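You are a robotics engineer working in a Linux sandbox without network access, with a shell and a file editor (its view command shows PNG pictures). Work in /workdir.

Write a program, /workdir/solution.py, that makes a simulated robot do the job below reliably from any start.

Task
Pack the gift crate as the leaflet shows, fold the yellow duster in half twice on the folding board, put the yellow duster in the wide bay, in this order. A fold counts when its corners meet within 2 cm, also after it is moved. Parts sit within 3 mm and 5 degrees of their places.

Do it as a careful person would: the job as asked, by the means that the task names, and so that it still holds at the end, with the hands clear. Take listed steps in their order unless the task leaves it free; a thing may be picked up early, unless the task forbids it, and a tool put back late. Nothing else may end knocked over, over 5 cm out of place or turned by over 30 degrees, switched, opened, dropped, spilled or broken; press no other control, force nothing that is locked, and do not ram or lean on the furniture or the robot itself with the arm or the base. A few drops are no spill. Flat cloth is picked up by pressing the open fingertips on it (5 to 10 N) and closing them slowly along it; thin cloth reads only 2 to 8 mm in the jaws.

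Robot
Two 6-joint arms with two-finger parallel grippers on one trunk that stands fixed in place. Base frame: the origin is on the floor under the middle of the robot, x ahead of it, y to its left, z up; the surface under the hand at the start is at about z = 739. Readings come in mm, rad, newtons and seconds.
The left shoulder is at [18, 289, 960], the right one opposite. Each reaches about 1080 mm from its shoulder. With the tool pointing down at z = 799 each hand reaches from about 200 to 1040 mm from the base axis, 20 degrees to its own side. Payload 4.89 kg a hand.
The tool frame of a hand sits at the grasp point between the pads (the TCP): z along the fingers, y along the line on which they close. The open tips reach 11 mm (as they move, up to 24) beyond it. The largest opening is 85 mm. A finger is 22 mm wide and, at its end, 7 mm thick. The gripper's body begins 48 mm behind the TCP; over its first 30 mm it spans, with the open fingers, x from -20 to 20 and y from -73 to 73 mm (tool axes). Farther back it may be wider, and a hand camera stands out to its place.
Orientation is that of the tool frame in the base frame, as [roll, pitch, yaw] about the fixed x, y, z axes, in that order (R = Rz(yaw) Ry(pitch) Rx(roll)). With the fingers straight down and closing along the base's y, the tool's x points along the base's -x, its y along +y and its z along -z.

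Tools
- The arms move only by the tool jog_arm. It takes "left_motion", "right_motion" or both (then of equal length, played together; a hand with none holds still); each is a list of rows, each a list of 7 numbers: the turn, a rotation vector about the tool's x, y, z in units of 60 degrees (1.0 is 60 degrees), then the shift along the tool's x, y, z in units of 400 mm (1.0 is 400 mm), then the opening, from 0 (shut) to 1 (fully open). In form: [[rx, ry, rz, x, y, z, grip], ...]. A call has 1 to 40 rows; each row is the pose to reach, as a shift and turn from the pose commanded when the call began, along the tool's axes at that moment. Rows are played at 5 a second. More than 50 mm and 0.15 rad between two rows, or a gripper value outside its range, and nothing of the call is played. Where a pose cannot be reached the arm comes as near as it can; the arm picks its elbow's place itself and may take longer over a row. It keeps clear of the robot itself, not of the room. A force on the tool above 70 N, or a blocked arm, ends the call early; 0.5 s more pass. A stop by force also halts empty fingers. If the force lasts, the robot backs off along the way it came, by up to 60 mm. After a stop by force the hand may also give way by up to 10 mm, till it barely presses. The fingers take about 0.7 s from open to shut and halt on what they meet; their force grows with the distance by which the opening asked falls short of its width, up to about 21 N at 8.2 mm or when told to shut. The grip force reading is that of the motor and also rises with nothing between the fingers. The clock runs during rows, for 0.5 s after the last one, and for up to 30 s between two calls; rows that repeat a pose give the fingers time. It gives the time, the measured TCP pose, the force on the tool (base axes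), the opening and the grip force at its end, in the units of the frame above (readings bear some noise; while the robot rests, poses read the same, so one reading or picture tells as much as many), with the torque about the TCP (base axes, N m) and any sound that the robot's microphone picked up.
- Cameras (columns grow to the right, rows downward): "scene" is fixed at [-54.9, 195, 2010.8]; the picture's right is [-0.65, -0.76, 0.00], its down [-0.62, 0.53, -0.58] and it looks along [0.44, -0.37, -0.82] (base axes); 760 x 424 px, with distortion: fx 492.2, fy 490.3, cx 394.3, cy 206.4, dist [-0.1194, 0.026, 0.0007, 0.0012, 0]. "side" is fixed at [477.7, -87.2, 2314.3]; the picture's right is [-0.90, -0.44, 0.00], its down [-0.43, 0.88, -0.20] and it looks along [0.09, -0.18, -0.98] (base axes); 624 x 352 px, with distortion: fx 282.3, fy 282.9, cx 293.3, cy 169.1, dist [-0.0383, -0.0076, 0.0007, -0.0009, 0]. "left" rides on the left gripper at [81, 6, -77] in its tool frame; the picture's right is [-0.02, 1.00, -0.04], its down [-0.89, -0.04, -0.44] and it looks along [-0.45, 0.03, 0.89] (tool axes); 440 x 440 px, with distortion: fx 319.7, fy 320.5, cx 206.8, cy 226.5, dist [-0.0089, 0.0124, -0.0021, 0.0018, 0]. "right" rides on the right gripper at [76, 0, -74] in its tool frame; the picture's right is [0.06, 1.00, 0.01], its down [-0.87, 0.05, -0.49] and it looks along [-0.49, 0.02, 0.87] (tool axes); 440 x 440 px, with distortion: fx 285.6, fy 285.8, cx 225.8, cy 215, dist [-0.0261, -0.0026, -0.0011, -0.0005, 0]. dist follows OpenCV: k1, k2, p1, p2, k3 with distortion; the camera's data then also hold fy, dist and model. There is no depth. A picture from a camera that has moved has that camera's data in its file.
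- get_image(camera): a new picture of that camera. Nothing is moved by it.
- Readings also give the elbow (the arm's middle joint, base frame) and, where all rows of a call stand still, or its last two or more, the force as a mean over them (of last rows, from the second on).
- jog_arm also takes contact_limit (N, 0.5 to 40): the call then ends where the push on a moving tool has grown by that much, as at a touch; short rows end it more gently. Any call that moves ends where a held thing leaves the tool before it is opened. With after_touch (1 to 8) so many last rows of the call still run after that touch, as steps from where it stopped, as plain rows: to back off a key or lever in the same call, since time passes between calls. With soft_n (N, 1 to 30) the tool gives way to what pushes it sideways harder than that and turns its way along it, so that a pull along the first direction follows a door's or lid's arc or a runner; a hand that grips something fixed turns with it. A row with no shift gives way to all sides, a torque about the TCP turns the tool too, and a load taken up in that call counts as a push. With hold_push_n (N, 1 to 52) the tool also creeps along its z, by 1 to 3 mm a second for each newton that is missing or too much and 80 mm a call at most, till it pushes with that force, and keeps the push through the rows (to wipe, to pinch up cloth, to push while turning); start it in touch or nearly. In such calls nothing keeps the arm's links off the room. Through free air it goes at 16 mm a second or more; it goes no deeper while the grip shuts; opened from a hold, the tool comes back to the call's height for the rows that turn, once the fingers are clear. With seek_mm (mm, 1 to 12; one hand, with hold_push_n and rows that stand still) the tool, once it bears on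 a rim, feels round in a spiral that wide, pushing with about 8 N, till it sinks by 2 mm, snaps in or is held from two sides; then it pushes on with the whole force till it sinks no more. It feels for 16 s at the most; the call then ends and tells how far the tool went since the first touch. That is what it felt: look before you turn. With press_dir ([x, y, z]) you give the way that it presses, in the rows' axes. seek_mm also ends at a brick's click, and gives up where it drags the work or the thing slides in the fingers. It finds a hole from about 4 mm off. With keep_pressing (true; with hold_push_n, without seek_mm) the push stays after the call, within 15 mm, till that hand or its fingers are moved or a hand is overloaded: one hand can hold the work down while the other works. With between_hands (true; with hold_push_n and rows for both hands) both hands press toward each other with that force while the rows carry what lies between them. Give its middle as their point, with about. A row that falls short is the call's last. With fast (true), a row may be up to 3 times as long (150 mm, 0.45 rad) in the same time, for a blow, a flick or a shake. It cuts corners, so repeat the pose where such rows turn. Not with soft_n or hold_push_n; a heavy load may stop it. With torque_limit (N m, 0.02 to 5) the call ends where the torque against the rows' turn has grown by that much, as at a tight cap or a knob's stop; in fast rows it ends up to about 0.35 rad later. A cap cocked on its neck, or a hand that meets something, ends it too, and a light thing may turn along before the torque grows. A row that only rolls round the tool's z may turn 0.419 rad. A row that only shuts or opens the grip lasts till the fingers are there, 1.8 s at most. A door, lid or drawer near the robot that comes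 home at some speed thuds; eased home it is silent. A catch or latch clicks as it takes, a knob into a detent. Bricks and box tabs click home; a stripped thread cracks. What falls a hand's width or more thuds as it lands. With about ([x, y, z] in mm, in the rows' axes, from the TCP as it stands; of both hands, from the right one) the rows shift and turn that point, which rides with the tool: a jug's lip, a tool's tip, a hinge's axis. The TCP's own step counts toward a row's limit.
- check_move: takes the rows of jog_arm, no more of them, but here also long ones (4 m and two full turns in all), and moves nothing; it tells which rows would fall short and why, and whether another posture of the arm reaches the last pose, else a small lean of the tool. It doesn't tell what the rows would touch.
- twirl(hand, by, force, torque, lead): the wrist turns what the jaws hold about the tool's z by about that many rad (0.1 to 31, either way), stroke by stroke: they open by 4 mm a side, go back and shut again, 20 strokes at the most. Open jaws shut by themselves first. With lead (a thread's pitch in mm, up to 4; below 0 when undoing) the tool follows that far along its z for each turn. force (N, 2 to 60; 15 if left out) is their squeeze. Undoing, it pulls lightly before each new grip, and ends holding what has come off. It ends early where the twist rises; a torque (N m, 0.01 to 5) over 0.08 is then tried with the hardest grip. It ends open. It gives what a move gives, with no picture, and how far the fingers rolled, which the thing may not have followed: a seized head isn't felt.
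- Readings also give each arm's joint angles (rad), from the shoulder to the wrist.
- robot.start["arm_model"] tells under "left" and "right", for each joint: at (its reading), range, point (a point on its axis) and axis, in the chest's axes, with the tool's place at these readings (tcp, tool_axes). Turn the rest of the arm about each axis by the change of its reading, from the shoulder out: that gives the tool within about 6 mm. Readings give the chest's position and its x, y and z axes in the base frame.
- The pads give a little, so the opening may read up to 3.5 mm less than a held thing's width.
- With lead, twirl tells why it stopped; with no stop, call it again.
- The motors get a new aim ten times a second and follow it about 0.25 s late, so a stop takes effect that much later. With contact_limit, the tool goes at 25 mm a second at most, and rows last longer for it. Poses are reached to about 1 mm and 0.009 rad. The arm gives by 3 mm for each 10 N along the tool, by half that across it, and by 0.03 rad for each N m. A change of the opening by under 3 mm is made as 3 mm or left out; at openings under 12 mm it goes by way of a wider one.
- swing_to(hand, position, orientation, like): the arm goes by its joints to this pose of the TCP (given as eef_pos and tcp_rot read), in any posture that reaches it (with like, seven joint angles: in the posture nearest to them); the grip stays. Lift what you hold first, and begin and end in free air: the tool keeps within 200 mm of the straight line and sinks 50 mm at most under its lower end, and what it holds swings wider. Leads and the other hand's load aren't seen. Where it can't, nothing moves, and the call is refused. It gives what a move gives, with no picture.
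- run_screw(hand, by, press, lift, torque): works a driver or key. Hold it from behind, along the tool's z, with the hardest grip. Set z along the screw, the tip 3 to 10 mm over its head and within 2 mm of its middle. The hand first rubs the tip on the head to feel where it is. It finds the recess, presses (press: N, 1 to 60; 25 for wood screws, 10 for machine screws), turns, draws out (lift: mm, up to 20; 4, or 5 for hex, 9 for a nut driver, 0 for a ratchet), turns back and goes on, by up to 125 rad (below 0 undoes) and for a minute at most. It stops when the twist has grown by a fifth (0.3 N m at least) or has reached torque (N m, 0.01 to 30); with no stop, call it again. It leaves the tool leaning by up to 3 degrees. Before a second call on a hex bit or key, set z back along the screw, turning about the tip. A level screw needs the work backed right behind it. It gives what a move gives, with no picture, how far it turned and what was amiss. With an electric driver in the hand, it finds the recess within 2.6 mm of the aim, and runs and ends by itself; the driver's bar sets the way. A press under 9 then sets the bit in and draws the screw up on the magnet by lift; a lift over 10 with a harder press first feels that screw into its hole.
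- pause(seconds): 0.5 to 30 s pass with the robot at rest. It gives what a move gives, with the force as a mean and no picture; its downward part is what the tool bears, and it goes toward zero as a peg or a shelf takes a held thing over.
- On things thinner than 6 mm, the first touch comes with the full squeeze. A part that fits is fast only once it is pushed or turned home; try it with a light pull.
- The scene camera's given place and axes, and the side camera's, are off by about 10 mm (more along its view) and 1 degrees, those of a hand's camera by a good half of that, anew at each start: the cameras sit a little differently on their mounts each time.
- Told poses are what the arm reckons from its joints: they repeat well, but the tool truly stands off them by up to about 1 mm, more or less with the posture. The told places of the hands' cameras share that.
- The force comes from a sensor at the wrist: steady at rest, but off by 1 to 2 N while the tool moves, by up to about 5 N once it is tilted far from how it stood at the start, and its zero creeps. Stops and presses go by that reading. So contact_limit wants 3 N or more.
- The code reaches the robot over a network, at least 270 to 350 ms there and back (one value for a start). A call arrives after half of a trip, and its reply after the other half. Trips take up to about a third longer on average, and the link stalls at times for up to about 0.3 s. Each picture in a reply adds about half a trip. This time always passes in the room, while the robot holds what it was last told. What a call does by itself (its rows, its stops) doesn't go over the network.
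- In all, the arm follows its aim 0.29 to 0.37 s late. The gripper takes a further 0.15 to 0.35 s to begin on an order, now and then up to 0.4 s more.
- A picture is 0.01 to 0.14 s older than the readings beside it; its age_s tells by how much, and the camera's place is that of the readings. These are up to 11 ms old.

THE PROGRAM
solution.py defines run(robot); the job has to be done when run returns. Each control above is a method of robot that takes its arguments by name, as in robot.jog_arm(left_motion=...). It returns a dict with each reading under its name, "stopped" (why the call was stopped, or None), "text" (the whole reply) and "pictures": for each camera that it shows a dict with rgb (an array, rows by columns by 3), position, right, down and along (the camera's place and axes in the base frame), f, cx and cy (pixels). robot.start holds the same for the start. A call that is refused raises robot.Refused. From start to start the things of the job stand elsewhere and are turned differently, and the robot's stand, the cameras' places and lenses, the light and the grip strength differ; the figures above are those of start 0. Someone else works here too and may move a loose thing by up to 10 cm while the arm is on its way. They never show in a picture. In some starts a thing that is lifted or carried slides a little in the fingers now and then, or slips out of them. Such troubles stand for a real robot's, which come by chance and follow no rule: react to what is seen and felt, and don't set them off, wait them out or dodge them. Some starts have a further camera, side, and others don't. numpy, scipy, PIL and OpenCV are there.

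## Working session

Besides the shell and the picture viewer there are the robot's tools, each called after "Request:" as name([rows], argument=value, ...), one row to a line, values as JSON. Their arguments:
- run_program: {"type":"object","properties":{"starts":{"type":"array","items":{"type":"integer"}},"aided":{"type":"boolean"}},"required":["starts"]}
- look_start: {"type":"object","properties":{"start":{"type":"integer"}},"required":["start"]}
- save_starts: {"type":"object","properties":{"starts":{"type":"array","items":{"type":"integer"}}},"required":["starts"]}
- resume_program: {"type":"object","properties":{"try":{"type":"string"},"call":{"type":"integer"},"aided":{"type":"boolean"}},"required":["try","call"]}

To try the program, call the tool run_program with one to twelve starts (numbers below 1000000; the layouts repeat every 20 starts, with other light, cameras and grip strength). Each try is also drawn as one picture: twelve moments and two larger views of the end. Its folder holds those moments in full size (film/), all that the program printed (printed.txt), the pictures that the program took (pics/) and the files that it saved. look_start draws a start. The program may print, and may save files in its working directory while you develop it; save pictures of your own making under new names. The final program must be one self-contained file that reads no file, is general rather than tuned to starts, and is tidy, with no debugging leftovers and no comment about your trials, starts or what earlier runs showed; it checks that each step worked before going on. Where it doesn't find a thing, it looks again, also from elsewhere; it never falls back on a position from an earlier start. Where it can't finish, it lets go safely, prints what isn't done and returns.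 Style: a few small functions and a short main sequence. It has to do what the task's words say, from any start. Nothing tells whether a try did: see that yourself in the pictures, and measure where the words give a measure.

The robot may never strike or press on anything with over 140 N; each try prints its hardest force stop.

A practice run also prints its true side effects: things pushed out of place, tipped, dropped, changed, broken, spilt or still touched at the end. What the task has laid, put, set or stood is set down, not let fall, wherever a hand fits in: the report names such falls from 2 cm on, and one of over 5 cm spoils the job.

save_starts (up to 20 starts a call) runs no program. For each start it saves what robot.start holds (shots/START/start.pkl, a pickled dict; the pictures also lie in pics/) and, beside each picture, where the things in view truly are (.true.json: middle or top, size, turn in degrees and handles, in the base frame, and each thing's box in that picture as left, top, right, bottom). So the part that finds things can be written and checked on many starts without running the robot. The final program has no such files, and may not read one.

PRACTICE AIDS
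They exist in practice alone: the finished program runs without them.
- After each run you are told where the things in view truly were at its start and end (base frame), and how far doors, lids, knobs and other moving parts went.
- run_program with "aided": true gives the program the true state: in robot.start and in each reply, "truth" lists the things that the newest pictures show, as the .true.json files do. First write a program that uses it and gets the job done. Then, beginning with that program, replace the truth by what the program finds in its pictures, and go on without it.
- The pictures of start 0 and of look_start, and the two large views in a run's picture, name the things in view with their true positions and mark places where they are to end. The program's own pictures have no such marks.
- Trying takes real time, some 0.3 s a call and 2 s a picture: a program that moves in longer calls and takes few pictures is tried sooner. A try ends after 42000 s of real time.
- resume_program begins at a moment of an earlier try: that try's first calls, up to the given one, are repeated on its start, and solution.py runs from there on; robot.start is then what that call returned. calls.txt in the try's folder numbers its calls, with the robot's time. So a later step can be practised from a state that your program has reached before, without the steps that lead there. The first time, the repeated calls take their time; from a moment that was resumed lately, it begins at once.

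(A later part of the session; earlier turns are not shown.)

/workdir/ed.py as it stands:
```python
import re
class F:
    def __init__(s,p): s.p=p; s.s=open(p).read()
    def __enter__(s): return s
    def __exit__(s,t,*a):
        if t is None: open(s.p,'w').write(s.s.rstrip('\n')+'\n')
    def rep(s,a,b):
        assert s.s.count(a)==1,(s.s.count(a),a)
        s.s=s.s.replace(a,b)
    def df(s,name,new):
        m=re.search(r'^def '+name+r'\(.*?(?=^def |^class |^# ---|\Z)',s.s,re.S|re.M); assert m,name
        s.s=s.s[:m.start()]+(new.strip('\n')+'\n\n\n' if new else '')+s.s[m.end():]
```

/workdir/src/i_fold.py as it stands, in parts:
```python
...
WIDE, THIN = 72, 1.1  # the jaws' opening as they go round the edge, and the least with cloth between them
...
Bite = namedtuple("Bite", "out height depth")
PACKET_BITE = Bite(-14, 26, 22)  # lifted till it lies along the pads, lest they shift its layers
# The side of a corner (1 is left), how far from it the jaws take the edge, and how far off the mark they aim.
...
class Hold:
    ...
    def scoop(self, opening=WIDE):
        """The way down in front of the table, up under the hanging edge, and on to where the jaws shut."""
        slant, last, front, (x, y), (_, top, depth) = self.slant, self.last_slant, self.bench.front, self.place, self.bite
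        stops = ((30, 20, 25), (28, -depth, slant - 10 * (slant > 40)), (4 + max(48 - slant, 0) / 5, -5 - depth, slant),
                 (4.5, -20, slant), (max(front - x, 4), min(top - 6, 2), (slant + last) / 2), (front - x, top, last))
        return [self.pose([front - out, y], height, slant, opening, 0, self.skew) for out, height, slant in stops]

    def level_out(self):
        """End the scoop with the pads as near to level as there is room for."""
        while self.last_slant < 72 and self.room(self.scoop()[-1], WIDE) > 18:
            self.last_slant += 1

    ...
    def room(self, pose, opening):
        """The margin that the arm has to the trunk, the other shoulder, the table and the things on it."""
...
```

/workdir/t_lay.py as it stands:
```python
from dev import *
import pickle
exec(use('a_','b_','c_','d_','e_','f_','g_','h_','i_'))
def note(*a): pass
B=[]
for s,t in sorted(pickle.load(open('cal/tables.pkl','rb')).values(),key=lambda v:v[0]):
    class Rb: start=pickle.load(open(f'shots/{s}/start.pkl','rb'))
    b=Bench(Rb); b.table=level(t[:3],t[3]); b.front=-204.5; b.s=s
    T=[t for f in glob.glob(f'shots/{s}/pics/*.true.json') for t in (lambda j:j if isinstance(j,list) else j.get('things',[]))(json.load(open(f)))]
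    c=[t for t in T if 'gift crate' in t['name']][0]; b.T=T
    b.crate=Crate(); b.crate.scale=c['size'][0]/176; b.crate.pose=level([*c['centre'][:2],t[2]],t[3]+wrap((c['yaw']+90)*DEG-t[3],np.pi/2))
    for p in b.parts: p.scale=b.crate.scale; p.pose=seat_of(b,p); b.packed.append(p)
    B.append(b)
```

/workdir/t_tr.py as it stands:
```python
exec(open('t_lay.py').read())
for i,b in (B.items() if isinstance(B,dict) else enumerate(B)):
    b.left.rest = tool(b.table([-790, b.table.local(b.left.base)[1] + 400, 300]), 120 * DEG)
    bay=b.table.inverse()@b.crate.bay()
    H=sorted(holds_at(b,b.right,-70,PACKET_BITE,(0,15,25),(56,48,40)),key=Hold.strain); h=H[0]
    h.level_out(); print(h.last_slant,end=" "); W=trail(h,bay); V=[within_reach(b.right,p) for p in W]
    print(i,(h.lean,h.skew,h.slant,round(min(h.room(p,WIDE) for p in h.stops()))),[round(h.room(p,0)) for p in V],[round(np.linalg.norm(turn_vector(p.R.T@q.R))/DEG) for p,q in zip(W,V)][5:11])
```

```bash
cd /workdir && grep -E '!!|>>' runs/073*/notes.txt | grep -v "left the tool" | cut -c1-230 | head -20; grep -E "LOST|BLOCKED|REFOUND|left the tool" runs/072*/notes.txt | cut -c1-200 | head -20; cat t_slip.py | head -30
```

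```text
runs/073_start51/notes.txt:499 !! left None [ 0.44 -0.13  7.44] press slide
runs/073_start51/notes.txt:560 !! left None [ 0.25 -0.3   8.76] press slide
runs/073_start51/notes.txt:582 !! left None [ 0.52 -0.47  7.54] press slide
runs/073_start52/notes.txt:632 >> right hand OOR: row 2 (row 2: the arm would meet the robot's body; short by 6.0 mm and 0.0 rad)
runs/073_start52/notes.txt:634 !! right the arm fell short [10.53  2.87  7.65] insist run
runs/073_start52/notes.txt:634 >> right hand OOR: row 1 (row 1: the arm would meet the robot's body; short by 4.0 mm and 0.0 rad)
runs/073_start52/notes.txt:636 !! right None [7.53 2.48 3.91] insist run
runs/073_start52/notes.txt:636 >> right hand OOR: row 1 (row 1: the arm would meet the robot's body; short by 5.0 mm and 0.0 rad)
runs/073_start52/notes.txt:638 >> right hand OOR: row 1 (row 1: the arm would meet the robot's body; short by 4.0 mm and 0.0 rad)
runs/073_start52/notes.txt:720 >> right hand OOR: row 2 (row 2: the arm would meet the robot's body; short by 4.0 mm and 0.0 rad)
runs/073_start52/notes.txt:722 !! right the arm fell short [8.7  2.23 9.35] insist run
runs/073_start52/notes.txt:722 >> right hand OOR: row 1 (row 1: the arm would meet the robot's body; short by 4.0 mm and 0.0 rad)
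runs/073_start52/notes.txt:800 >> right hand OOR: row 2 (row 2: the arm would meet the robot's body; short by 4.0 mm and 0.0 rad)
runs/073_start52/notes.txt:884 >> right hand OOR: row 2 (row 2: the arm would meet the robot's body; short by 3.0 mm and 0.0 rad)
runs/073_start52/notes.txt:886 !! right the arm fell short [9.07 2.28 8.64] insist run
runs/073_start52/notes.txt:886 >> right hand OOR: row 1 (row 1: the arm would meet the robot's body; short by 4.0 mm and 0.0 rad)
runs/073_start52/notes.txt:888 !! right the arm fell short [14.1   3.05 16.07] insist run
runs/073_start52/notes.txt:888 >> right hand OOR: row 1 (row 1: the arm would meet the robot's body; short by 4.0 mm and 0.0 rad)
runs/073_start54/notes.txt:692 !! right None [4.76 1.89 5.62] insist run
runs/073_start54/notes.txt:692 >> right hand OOR: row 1 (row 1: the arm would meet the robot's body; short by 3.0 mm and 0.0 rad)
runs/072_start34/notes.txt:723 !! left stopped in row 2 (left hand): the held thing left the tool; the commanded pose is now the measured one [ 0.5  0.1 -1.5] insist slide
runs/072_start34/notes.txt:744 !! left stopped in row 2 (left hand): the held thing left the tool; the commanded pose is now the measured one [-1.8 -0.5 -3.7] insist slide
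runs/072_start34/notes.txt:927 !! left stopped in row 2 (left hand): the held thing left the tool; the commanded pose is now the measured one [-1.6 -0.5 -2.1] insist slide
runs/072_start35/notes.txt:361 BLOCKED (6.5 0.8 -26.6 y1 t16)
runs/072_start35/notes.txt:842 !! left stopped in row 7 (left hand): the held thing left the tool; the commanded pose is now the measured one [-26.14   1.93   0.5 ] insist slide
runs/072_start35/notes.txt:863 !! left stopped in row 2 (left hand): the held thing left the tool; the commanded pose is now the measured one [-1.8  0.5 -2.5] insist slide
runs/072_start35/notes.txt:881 !! left stopped in row 2 (left hand): the held thing left the tool; the commanded pose is now the measured one [-0.7  0.7 -4.3] insist slide
runs/072_start35/notes.txt:1037 !! left stopped in row 2 (left hand): the held thing left the tool; the commanded pose is now the measured one [-1.8 -0.2 -1.6] insist slide
runs/072_start36/notes.txt:700 !! left stopped in row 2 (left hand): the held thing left the tool; the commanded pose is now the measured one [-0.1  0.1 -2.6] insist slide
runs/072_start36/notes.txt:726 !! left stopped in row 2 (left hand): the held thing left the tool; the commanded pose is now the measured one [ 0.8  0.7 -4.9] insist slide
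runs/072_start36/notes.txt:744 !! left stopped in row 2 (left hand): the held thing left the tool; the commanded pose is now the measured one [-2.3  0.6 -2.9] insist slide
runs/072_start36/notes.txt:890 !! left stopped in row 2 (left hand): the held thing left the tool; the commanded pose is now the measured one [-2.6  0.  -4. ] insist slide
runs/072_start39/notes.txt:776 !! left stopped in row 2 (left hand): the held thing left the tool; the commanded pose is now the measured one [ 0.1 -0.1 -3.5] insist slide
runs/072_start39/notes.txt:794 !! left stopped in row 2 (left hand): the held thing left the tool; the commanded pose is now the measured one [-2.  -0.2 -2.2] insist slide
runs/072_start39/notes.txt:812 !! left stopped in row 2 (left hand): the held thing left the tool; the commanded pose is now the measured one [-2.8  0.  -4. ] insist slide
runs/072_start39/notes.txt:963 !! left stopped in row 2 (left hand): the held thing left the tool; the commanded pose is now the measured one [-1.  -0.6 -1.8] insist slide
runs/072_start41/notes.txt:743 !! left stopped in row 2 (left hand): the held thing left the tool; the commanded pose is now the measured one [ 0.   0.3 -3.7] insist slide
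runs/072_start41/notes.txt:761 !! left stopped in row 2 (left hand): the held thing left the tool; the commanded pose is now the measured one [-2.7  0.6 -4.2] insist slide
runs/072_start41/notes.txt:916 !! left stopped in row 2 (left hand): the held thing left the tool; the commanded pose is now the measured one [-1.9  0.2 -2.8] insist slide
runs/072_start44/notes.txt:607 BLOCKED (0.4 0.1 -8.1 y-0 t0)
import glob,re
for d in sorted(glob.glob('runs/*/notes.txt')):
    L=open(d).read().split('\n'); n=sum(' grip None' in l for l in L)
    if not n: continue
    ev=[]; name=''
    for i,l in enumerate(L):
        if 'PLAN' in l: name=' '.join(l.split()[2:4])[:9]; t0=None; last=0
        if ' grip None' in l: t0=int(l.split()[0])
        if 'held thing left' in l and 'slide' not in l and t0: ev.append(f'OUT {name} +{int(l.split()[0])-t0}s t{l.split()[0]} {l.split()[-1]}')
        m=re.search(r'held \S+ \((\S+) (\S+) (\S+) y\S+ t(\d+)',l)
        if m and abs(float(m[3])-last)>3 and float(m[3])>-40: ev.append(f'sl {name} {m[3]} t{m[4]}'); last=float(m[3])
    print(d[5:-10],n,ev)
```

```bash
cd /workdir && python3 - <<'E'
from ed import F
with F('src/i_fold.py') as f:
    f.rep("self.room(self.scoop()[-1], WIDE) > 18","self.room(self.scoop(0)[-1], 0) > 6")
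    f.rep("PACKET_BITE = Bite(-14, 26, 22)","PACKET_BITE = Bite(-15, 29, 22)")
E
python3 t_tr.py | cut -c1-24 | tr '\n' ';'; echo; python3 t_slip.py | grep -v '\[\]' | cut -c1-250; python3 t_slip.py | awk '$2>=8' | wc -l; python3 t_slip.py | awk '$2>=8' | cut -d' ' -f1 | sed 's/.*start//' | sort -n | uniq | tr '\n' ' '
```

```text
72 0 (25, 0, 56, 21) [98;72 1 (25, 0, 56, 18) [91;49 2 (15, 0, 40, 6) [19,;54 3 (25, 15, 40, 6) [70;53 4 (15, 0, 40, 5) [95,;52 5 (25, 15, 40, 1) [83;55 6 (25, 15, 48, 5) [96;72 7 (25, 0, 56, 27) [89;53 8 (25, 15, 40, 3) [88;51 9 (25, 0, 40, 3) [96,;58 10 (15, 15, 48, 3) [1;63 11 (0, 0, 48, 6) [82,;53 12 (25, 15, 40, 1) [9;60 13 (25, 0, 48, 6) [90;56 14 (25, 15, 48, 2) [9;55 15 (25, 15, 48, 5) [9;60 16 (0, 0, 48, 5) [109;67 17 (25, 15, 56, 6) [9;53 18 (25, 15, 40, 6) [1;72 19 (25, 0, 56, 30) [8;
029_start18 5 ['sl long divi -3.8 t0']
030_start21 15 ['OUT long divi +2s t126 pick_up', 'OUT long divi +4s t207 travel', 'sl seedling  4.0 t1', 'sl name boar 21.8 t15', 'sl name boar 17.9 t15']
030_start22 12 ['sl short div -4.2 t4']
030_start23 11 ['sl long divi -18.8 t1']
030_start24 12 ['sl short div -5.1 t5']
030_start25 16 ['sl long divi -3.8 t1', 'sl name boar 23.0 t16']
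030_start26 2 ['OUT long divi +3s t168 travel']
032_start26 5 ['sl long divi -3.2 t0', 'sl long divi 34.2 t4', 'sl long divi 21.8 t16', 'sl long divi 20.7 t15']
033_start21 11 ['sl long divi -11.2 t0']
033_start23 3 ['OUT long divi +6s t237 travel']
033_start28 10 ['OUT wax jar +4s t518 travel']
033_start30 13 ['OUT wax jar +3s t580 travel']
046_start37 17 ['sl seedling  6.8 t2', 'sl seedling  6.0 t2']
046_start43 20 ['OUT short div +4s t290 travel', 'OUT seedling  +2s t502 pick_up', 'sl seedling  6.4 t3', 'sl name boar -5.3 t0']
046_start46 11 ['sl short div -5.3 t5', 'sl name boar -7.5 t0', 'OUT name boar +38s t583 travel']
046_start47 22 ['sl long divi -5.5 t1', 'OUT long divi +5s t186 travel', 'OUT feed bott +4s t808 travel', 'OUT seedling  +4s t915 travel']
061_start1 12 ['sl short div -16.7 t0']
061_start10 13 ['sl long divi -5.0 t0', 'sl twine spo -3.3 t1', 'OUT oil bottl +3s t432 travel']
061_start2 13 ['sl short div -3.4 t4', 'sl seedling  4.7 t3']
061_start3 13 ['sl long divi -18.4 t1', 'OUT name boar +4s t688 travel']
061_start4 12 ['sl short div -3.1 t4', 'sl short div -19.3 t0', 'OUT name boar +224s t842 first_fold', 'OUT name boar +224s t842 first_fold']
061_start5 11 ['sl short div -3.2 t4']
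066_start10 12 ['OUT short div +3s t258 travel', 'sl short div -18.3 t0']
066_start12 12 ['sl long divi -4.3 t0', 'sl seedling  6.4 t0', 'sl name boar -13.8 t0']
066_start13 11 ['sl long divi -3.5 t1', 'sl short div -3.4 t3', 'OUT short div +4s t291 travel']
066_start14 14 ['sl name boar -4.6 t0', 'sl name boar -10.6 t1']
066_start2 12 ['sl seedling  4.9 t2']
072_start35 12 ['sl short div -22.2 t4']
072_start44 12 ['sl name boar -3.3 t1', 'sl name boar -7.3 t1']
072_start83 12 ['OUT wax jar +2s t547 pick_up', 'sl name boar -3.7 t0']
58
0 1 2 3 4 5 6 7 8 9 10 11 12 13 14 15 16 17 18 19 20 21 22 23 24 25 26 27 28 29 30 32 34 35 36 37 38 39 41 42 43 44 45 46 47 48 49 50 53 62 63 73 83 
```

```bash
cd /workdir && cat t_fall.py; python3 t_fall.py 2>&1 | cut -c1-250
```

```text
from dev import *
exec(use('a_','b_','c_'))
ims=[]
for d,t0,nm in[('030_start21',126,'long'),('030_start21',207,'long'),('030_start26',168,'long'),('033_start23',237,'long'),('033_start28',518,'wax'),('033_start30',580,'wax'),('046_start43',290,'short d'),('046_start43',502,'seed'),('046_start46',583,'name'),('046_start47',186,'long'),('046_start47',808,'feed'),('046_start47',915,'seed')]:
    L=[(p,l) for p,l in looks(globals(),'runs/'+d)]; before=[x for x in L if x[1]['t']<t0-1][-1]; after=[x for x in L if t0-1<=x[1]['t']<t0+25]
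    tb=level(L[-1][1]['table'][:3],L[-1][1]['table'][3]); old=np.array([t['centre'] for p,l in L if l['t']<t0-1 for t in l['truth'] if nm in t['name']]); best=None
    for p,l in after:
        for t in l['truth']:
            if nm in t['name']:
                k=min(np.linalg.norm(old-t['centre'],axis=1).min(),8)*1000-np.linalg.norm(p.pixels(t['centre'])-[220,170])*4
                if not best or k>best[0]: best=k,p,t
    _,p,t=best; print(d,t0,tb.local(t['centre']).round(),{k:v for k,v in t.items() if k in('name','tilt','yaw','size')})
    im=p.rgb.copy(); cv2.circle(im,tuple(p.pixels(t['centre']).astype(int)),5,(0,255,255),2); ims.append(im[:340])
print(t)
save('v/a.png',cv2.resize(tile(ims,4),None,fx=.8,fy=.8,interpolation=cv2.INTER_AREA))
030_start21 126 [  32. -509.   26.] {'name': 'long pale divider', 'size': [173.0, 5.0, 41.0], 'yaw': 84.0, 'tilt': 0}
030_start21 207 [ 174. -510.   26.] {'name': 'long pale divider', 'size': [173.0, 5.0, 41.0], 'yaw': -96.0, 'tilt': 0}
030_start26 168 [ 206. -503.   12.] {'name': 'long pale divider', 'size': [181.0, 5.0, 43.0], 'yaw': -91.0, 'tilt': 118}
033_start23 237 [  36. -265.   31.] {'name': 'long pale divider', 'size': [157.0, 5.0, 37.0], 'yaw': -96.0, 'tilt': 90}
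033_start28 518 [-102. -392.   25.] {'name': 'wax jar', 'size': [48.0, 48.0, 67.0], 'yaw': -80.0, 'tilt': 89}
033_start30 580 [ -50. -473.   34.] {'name': 'wax jar', 'size': [47.0, 47.0, 66.0], 'yaw': 78.0, 'tilt': 0}
046_start43 290 [  71. -531.   20.] {'name': 'short dark divider', 'size': [117.0, 5.0, 37.0], 'yaw': -85.0, 'tilt': 10}
046_start43 502 [-154. -547.   26.] {'name': 'seedling pot', 'size': [42.0, 42.0, 59.0], 'yaw': 120.0, 'tilt': 0}
046_start46 583 [-140. -307.   26.] {'name': 'name board', 'size': [181.0, 5.0, 43.0], 'yaw': -123.0, 'tilt': 0}
046_start47 186 [ -38. -261.   25.] {'name': 'long pale divider', 'size': [170.0, 5.0, 40.0], 'yaw': 35.0, 'tilt': 0}
046_start47 808 [  64. -433.   19.] {'name': 'feed bottle', 'size': [38.0, 38.0, 90.0], 'yaw': 156.0, 'tilt': 90}
046_start47 915 [ -86. -411.   20.] {'name': 'seedling pot', 'size': [46.0, 46.0, 64.0], 'yaw': 149.0, 'tilt': 86}
{'name': 'seedling pot', 'centre': [534.0, -237.0, 762.0], 'size': [46.0, 46.0, 64.0], 'yaw': 149.0, 'tilt': 86, 'foot_top_z': [737.0, 787.0]}
```

View /workdir/v/a.png

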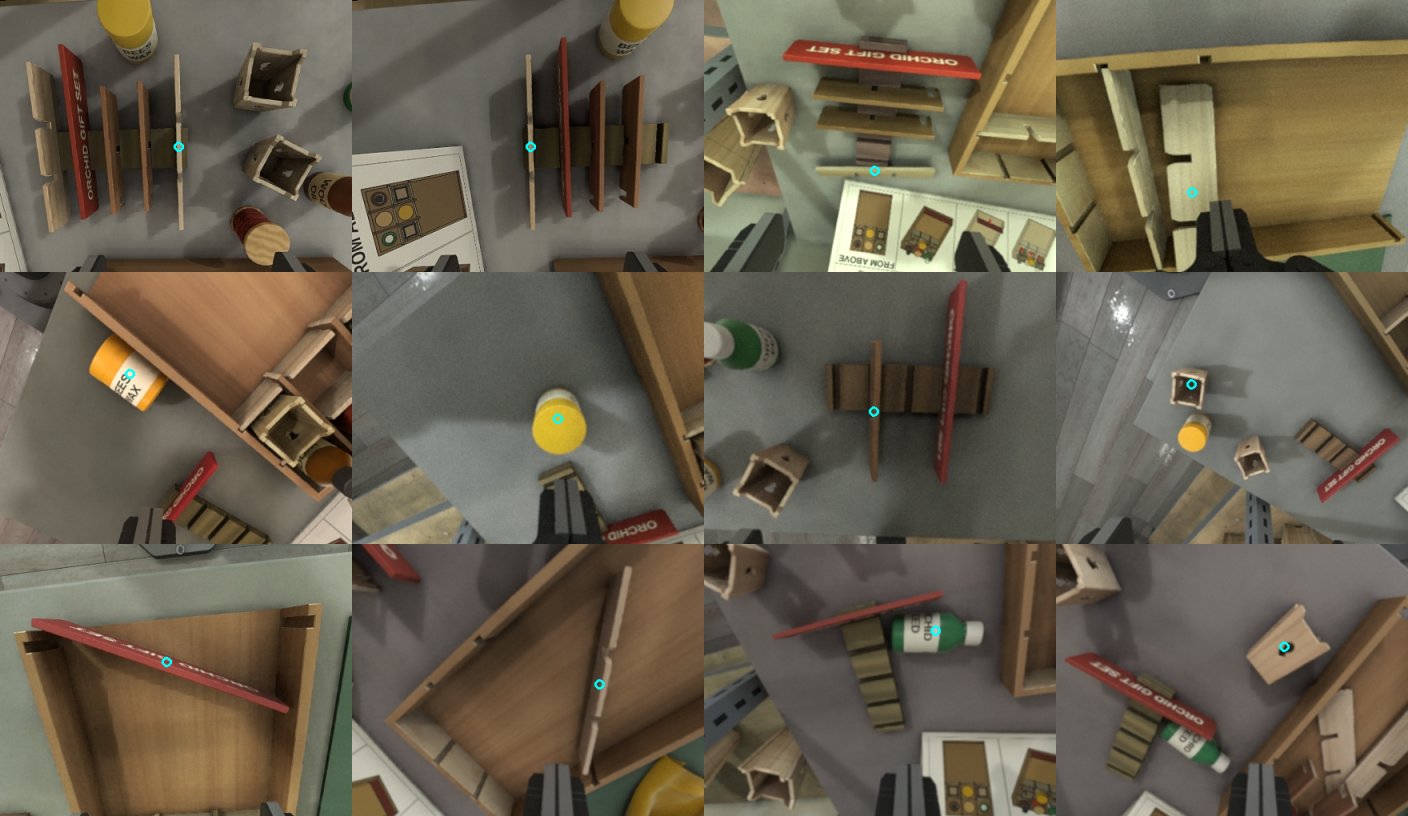

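```bash
cd /workdir && wc -l src/*.py debug.py && cat src/a_core.py
```

```text
  346 src/a_core.py
   52 src/b_calib.py
  109 src/c_vision.py
  217 src/d_things.py
  118 src/e_bench.py
  356 src/f_pack.py
   95 src/g_clothsee.py
  136 src/h_cloth.py
  334 src/i_fold.py
   18 src/j_main.py
  110 debug.py
 1891 total
"""Pack the gift crate by its leaflet, fold the yellow duster twice and lay it in the wide bay.

Lengths are in mm and angles in rad, in the robot's base frame unless a name says otherwise.
"""
import itertools
from collections import namedtuple

import cv2
import numpy as np
from scipy import ndimage
from scipy.optimize import least_squares
from scipy.spatial.distance import cdist
from scipy.spatial.transform import Rotation

UP = np.array([0.0, 0.0, 1.0])
DEG = np.pi / 180
FULL_OPENING = 85.0
SLOW, BRISK = 45.0, 80.0  # mm a row


class Failed(Exception):
    """A step could not be done."""


# ---------------------------------------------------------------- geometry

def unit(v):
    return v / np.maximum(np.linalg.norm(v, axis=-1, keepdims=True), 1e-9)


def wrap(angle, period=2 * np.pi):
    return (angle + period / 2) % period - period / 2


def heading(angle):
    return np.array([np.cos(angle), np.sin(angle), 0.0])


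def bearing(v):
    return np.arctan2(v[1], v[0])


def turn(vector):
    return cv2.Rodrigues(np.asarray(vector, float))[0]


def turn_vector(matrix):
    return Rotation.from_matrix(matrix).as_rotvec()


class Pose:
    """A frame: calling it takes points from its own axes into its parent's."""

    def __init__(self, p, R=None):
        self.p = np.array(p, float)
        self.R = np.eye(3) if R is None else R

    def __call__(self, points):
        return np.asarray(points, float) @ self.R.T + self.p

    def __matmul__(self, other):
        return Pose(self(other.p), self.R @ other.R)

    def __add__(self, shift):
        return Pose(self.p + shift, self.R)

    def local(self, points):
        return (np.asarray(points, float) - self.p) @ self.R

    def inverse(self):
        return Pose(-self.p @ self.R, self.R.T)

    @property
    def yaw(self):
        return bearing(self.R[:, 0])


def level(p, yaw=0.0):
    """An upright frame."""
    return Pose(p, turn(UP * yaw))


def tool(p, yaw=0.0, pitch=0.0):
    """Fingers down with the camera behind them as seen along yaw; pitch tips them forward."""
    return Pose(p, turn(UP * yaw) @ turn([0, -pitch, 0]) @ np.diag([-1.0, 1.0, -1.0]))


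def tip_reach(opening):
    """How far the fingertips stand beyond the TCP."""
    return np.interp(opening, [0, 17, 34, 51, 68, 85], [23.8, 23.8, 22.7, 20.4, 16.4, 10.5])


def lattice(xs, ys, zs):
    return np.array(list(itertools.product(xs, ys, zs)), float)


def sheet(xs, ys, z=0.0):
    """A level grid of points, indexed by x and then y."""
    return np.stack(np.meshgrid(xs, ys, [z], indexing="ij"), -1)[:, :, 0].astype(float)


def beads(corners):
    """Points at most 35 mm apart along a polyline."""
    return np.concatenate([np.linspace(a, b, 2 + int(np.linalg.norm(b - a) / 35)) for a, b in zip(corners, corners[1:])])


def finger_blocks(opening):
    """The corners of convex blocks that make up the two fingers, in tool axes."""
    inner, tip = opening / 2, tip_reach(opening)
    levels = [(11, inner, inner + 7, tip), (11, inner, inner + 10, tip - 20), (11, inner, inner + 14, tip - 37),
              (19, inner, inner + 30, tip - 45), (20, 0, max(inner + 30, 62), -80)]
    return [np.vstack([lattice([-x, 0, x], [side * y0, side * y1], [z]) for x, y0, y1, z in pair])
            for side in (1, -1) for pair in zip(levels, levels[1:])]


PALM = lattice([-32, 32], [-40, 40], [-80, -66])
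CAMERA_AND_PLUG = np.vstack([lattice([60, 85, 112], [-25, 0, 25], [-105, -68]), lattice([-58], [-20, 20], [-72])])


def hand_points(opening):
    """Points all over the outside of the hand, in tool axes."""
    blocks = finger_blocks(opening)
    return np.vstack(blocks + [(block[:6] + block[6:]) / 2 for block in blocks] + [PALM, CAMERA_AND_PLUG])


def beyond(a, b):
    """The signed distance from a corner, given those from its two faces."""
    return np.hypot(np.maximum(a, 0), np.maximum(b, 0)) + np.minimum(np.maximum(a, b), 0)


class Box:
    """An obstacle between two corners, given in a frame; its upright edges may be rounded."""

    def __init__(self, frame, low, high, radius=0.0):
        self.frame, self.low, self.high, self.radius = frame, np.array(low, float), np.array(high, float), radius

    def distance(self, points):
        q = self.frame.local(points)
        x, y, z = np.moveaxis(np.maximum(self.low - q, q - self.high), -1, 0)
        return beyond(beyond(x + self.radius, y + self.radius) - self.radius, z)

    def corners(self):
        return self.frame(lattice(*zip(self.low, self.high)))

    def hides(self, points, eye):
        q = self.frame.local(points)
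        ray = self.frame.local(eye) - q + 1e-9
        a, b = (self.low + 0.3 - q) / ray, (self.high - 0.3 - q) / ray
        return np.maximum(np.minimum(a, b).max(-1), 0) < np.minimum(np.maximum(a, b).min(-1), 1)


# ---------------------------------------------------------------- cameras

class Picture:
    """A picture and its camera. The owner's mount_error corrects the camera's told place."""

    def __init__(self, data, owner=None):
        self.rgb = np.ascontiguousarray(data["rgb"], np.uint8)
        u, _, vt = np.linalg.svd(np.array([data["right"], data["down"], data["along"]], float).T)
        self.told = Pose(data["position"], u @ vt)
        self.owner = owner
        self.focal = np.array([data["f"], data.get("fy", data["f"])], float)
        self.centre = np.array([data["cx"], data["cy"]], float)
        self.dist = np.array(data.get("dist", np.zeros(5)), float)
        self.tone = np.log(cv2.GaussianBlur(self.rgb.astype(np.float32), (0, 0), 0.6) + 12)
        self.clear = np.pad(np.ones(np.subtract(self.rgb.shape[:2], 6), np.float32), 3)
        for block in finger_blocks(owner.width + 4) + [PALM] + owner.load if owner else []:
            self.hide(owner.pose(block), margin=9)

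    @property
    def pose(self):
        return self.told @ self.owner.mount_error if self.owner else self.told

    def pixels(self, points):
        q = self.pose.local(points)
        depth = np.maximum(q[..., 2], 1e-3)
        x, y = np.clip(q[..., 0] / depth, -1.4, 1.4), np.clip(q[..., 1] / depth, -1.4, 1.4)
        k1, k2, p1, p2, k3 = self.dist
        r = x * x + y * y
        gain = 1 + r * (k1 + r * (k2 + r * k3))
        bent = [x * gain + 2 * p1 * x * y + p2 * (r + 2 * x * x),
                y * gain + 2 * p2 * x * y + p1 * (r + 2 * y * y)]
        return np.stack(bent, -1) * self.focal + self.centre

    def hide(self, corners, margin=3):
        """Leave out the part of the picture that a convex body covers."""
        hull = cv2.convexHull(self.pixels(corners).round().astype(np.int32))
        cv2.fillConvexPoly(self.clear, hull, 0)
        cv2.polylines(self.clear, [hull], True, 0, 2 * margin)

    def sights(self, pixels):
        """Lines of sight through pixels, in the camera's axes."""
        bent = (np.asarray(pixels, float).reshape(-1, 1, 2) - self.centre) / self.focal
        flat = cv2.undistortPoints(bent, np.eye(3), self.dist).reshape(-1, 2)
        return unit(np.column_stack([flat, np.ones(len(flat))]))

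    def on_level(self, pixels, z):
        pose = self.pose
        rays = self.sights(pixels) @ pose.R.T
        return pose.p + rays * (z - pose.p[2]) / np.minimum(rays[:, 2:], -1e-3)

    def at(self, pixels):
        """Log colours at a grid of pixels, and which of them are in clear view."""
        pixels = pixels.astype(np.float32)
        return (cv2.remap(self.tone, pixels, None, cv2.INTER_LINEAR, borderMode=cv2.BORDER_REPLICATE),
                cv2.remap(self.clear, pixels, None, cv2.INTER_NEAREST) > 0)

    def sample(self, points):
        return self.at(self.pixels(points))


# ---------------------------------------------------------------- arms

class Arm:
    UPPER, FORE, SIDESTEP, WRIST, HAND = 426.0, 392.0, 134.0, 100.0, 242.0

    def __init__(self, robot, name):
        self.robot, self.name = robot, name
        self.side = 1 if name == "left" else -1
        start = robot.start
        self.base = np.add(start["chest position"], start["arm_model"][name]["point"][0])
        self.rest = tool(self.base + [300, self.side * 60, 100])
        self.read(start)
        self.opening = min(self.width, FULL_OPENING)
        self.mount_error = Pose(np.zeros(3))
        self.grey = np.zeros(3)
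        self.load = []  # convex blocks of what it holds, in tool axes
        self.picture = Picture(start["pictures"][name], self)
        self.mount = self.pose.inverse() @ self.picture.told

    def read(self, reply):
        key = self.name + "_"
        self.pose = Pose(reply[key + "eef_pos"], Rotation.from_euler("xyz", reply[key + "tcp_rot"]).as_matrix())
        self.width = reply[key + "width"]
        self.force = np.array(reply[key + "wrist_force"], float)
        self.torque = 1000 * np.array(reply[key + "torque"], float)
        self.reply = reply

    def look(self):
        self.picture = Picture(self.robot.get_image(camera=self.name)["pictures"][self.name], self)
        return self.picture

    def posture(self, pose):
        """For a tool pose: the corners of the arm from the elbow on, its stretch and the hand's roll."""
        wrist = pose([0, 0, -self.HAND])
        out = wrist - self.base
        swing = bearing(out) + self.side * np.arcsin(min(1.0, self.SIDESTEP / np.hypot(*out[:2])))
        left = heading(swing + np.pi / 2)
        ahead = unit(np.cross(pose.R[:, 2], left))
        knuckle = wrist - self.WRIST * ahead
        end = knuckle + self.side * self.SIDESTEP * left
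        stretch = np.linalg.norm(end - self.base)
        along = (stretch ** 2 + self.UPPER ** 2 - self.FORE ** 2) / (2 * stretch)
        line = (end - self.base) / stretch
        elbow = self.base + along * line + np.sqrt(max(self.UPPER ** 2 - along ** 2, 0)) * np.cross(line, left)
        roll = np.arctan2(-ahead @ pose.R[:, 1], -ahead @ pose.R[:, 0])
        corners = [elbow, end, end + self.side * 15 * left, knuckle, knuckle - 15 * ahead, wrist,
                   pose([0, 0, -self.HAND - 15]), pose([0, 0, -115])]
        return np.array(corners), stretch, roll

    def reaches(self, pose, slack=0):
        _, stretch, roll = self.posture(pose)
        return 160 < stretch < 800 + 8 * slack and abs(roll) < 2.92 + 0.08 * slack

    def spheres(self, pose):
        """Centres of spheres of 45 mm radius that cover the arm from the elbow to the gripper's body."""
        return beads(self.posture(pose)[0])

    def shoulder(self, pose):
        """Points along the middle of the shoulder and the upper arm, which stands out to the inner side."""
        elbow, end, outside = self.posture(pose)[0][:3]
        inward = 138 * unit(end - outside)
        return beads([self.base - 160 * UP, self.base, self.base + inward, elbow + inward])

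    def coordinates(self, pose):
        """Place, lean and yaw, with the yaw counted the way the wrist can roll."""
        axis = np.cross(-UP, pose.R[:, 2])
        lean = unit(axis) * np.arctan2(np.linalg.norm(axis), -pose.R[2, 2])
        yaw = bearing(-(turn(-lean) @ pose.R)[:, 0])
        near = bearing(pose.p - self.base) + self.posture(pose)[2]
        return np.r_[pose.p, lean[:2], near + wrap(yaw - near)]

    def steps(self, start, goal, step):
        """How many rows the way takes, at so many mm a row."""
        way = self.coordinates(goal) - self.coordinates(start)
        swing = 0.115 if step <= SLOW else 0.3
        return max(1, int(np.ceil(max(np.linalg.norm(way[:3]) / step, np.linalg.norm(way[3:]) / swing))))

    def line(self, start, goal, count):
        way = np.linspace(self.coordinates(start), self.coordinates(goal), count + 1)[1:]
        return [Pose(c[:3], turn([c[3], c[4], 0]) @ tool(c[:3], c[5]).R) for c in way]

    def rows(self, poses, openings):
        steps = [self.pose.inverse() @ pose for pose in poses]
        return [[*map(float, turn_vector(s.R) / (60 * DEG)), *map(float, s.p / 400), float(w / FULL_OPENING)]
                for s, w in zip(steps, openings)]

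    def can_follow(self, poses):
        """Whether the arm keeps clear of the rest of the robot on this way."""
        rows = self.rows(poses, [self.opening] * len(poses))
        return "fall short" not in self.robot.check_move(**{self.name + "_motion": rows[-40:]})["text"]

    def play(self, poses, opening=None, **options):
        return play({self: poses}, opening, **options)

    def move(self, *goals, **options):
        return move({self: goals}, **options)

    def viewpoint(self, target, distance, yaw, slant):
        """The tool pose that shows the target clear of the fingers, seen at a slant from the vertical."""
        sight = self.mount.R @ unit(np.array([0, -0.18, 1]))
        pose = tool(target, yaw, slant - np.arctan2(-sight[0], sight[2]))
        return pose + -pose.R @ (self.mount.p + distance * sight)


def play(paths, opening=None, **options):
    """Run one arm or both through their poses. Returns why they stopped early, or None."""
    total, done = len(next(iter(paths.values()))), 0
    openings = {arm: np.broadcast_to(arm.opening if opening is None else opening, total) for arm in paths}
    while done < total:
        end = done + 1
        while end < min(total, done + 40) and all(np.trace(arm.pose.R.T @ paths[arm][end].R) > -0.6 for arm in paths):
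            end += 1
        rows = {arm.name + "_motion": arm.rows(paths[arm][done:end], openings[arm][done:end]) for arm in paths}
        reply = next(iter(paths)).robot.jog_arm(**rows, **options)
        for arm, poses in paths.items():
            arm.read(reply)
            arm.opening = openings[arm][end - 1]
        if reply["stopped"]:
            return reply["stopped"]
        if any(np.linalg.norm(arm.pose.p - poses[end - 1].p) > 12 for arm, poses in paths.items()):
            return "the arm fell short"
        done = end
    return None


def move(goals, opening=None, step=SLOW, **options):
    """Move one arm or both, in step, along straight lines through their goals."""
    paths = {arm: [arm.pose] for arm in goals}
    for stage in zip(*goals.values()):
        count = max(arm.steps(paths[arm][-1], goal, step) for arm, goal in zip(goals, stage))
        for arm, goal in zip(goals, stage):
            paths[arm] += arm.line(paths[arm][-1], goal, count)
    if step > SLOW:
        options["fast"] = True
    return play({arm: poses[1:] for arm, poses in paths.items()}, opening, **options)
```

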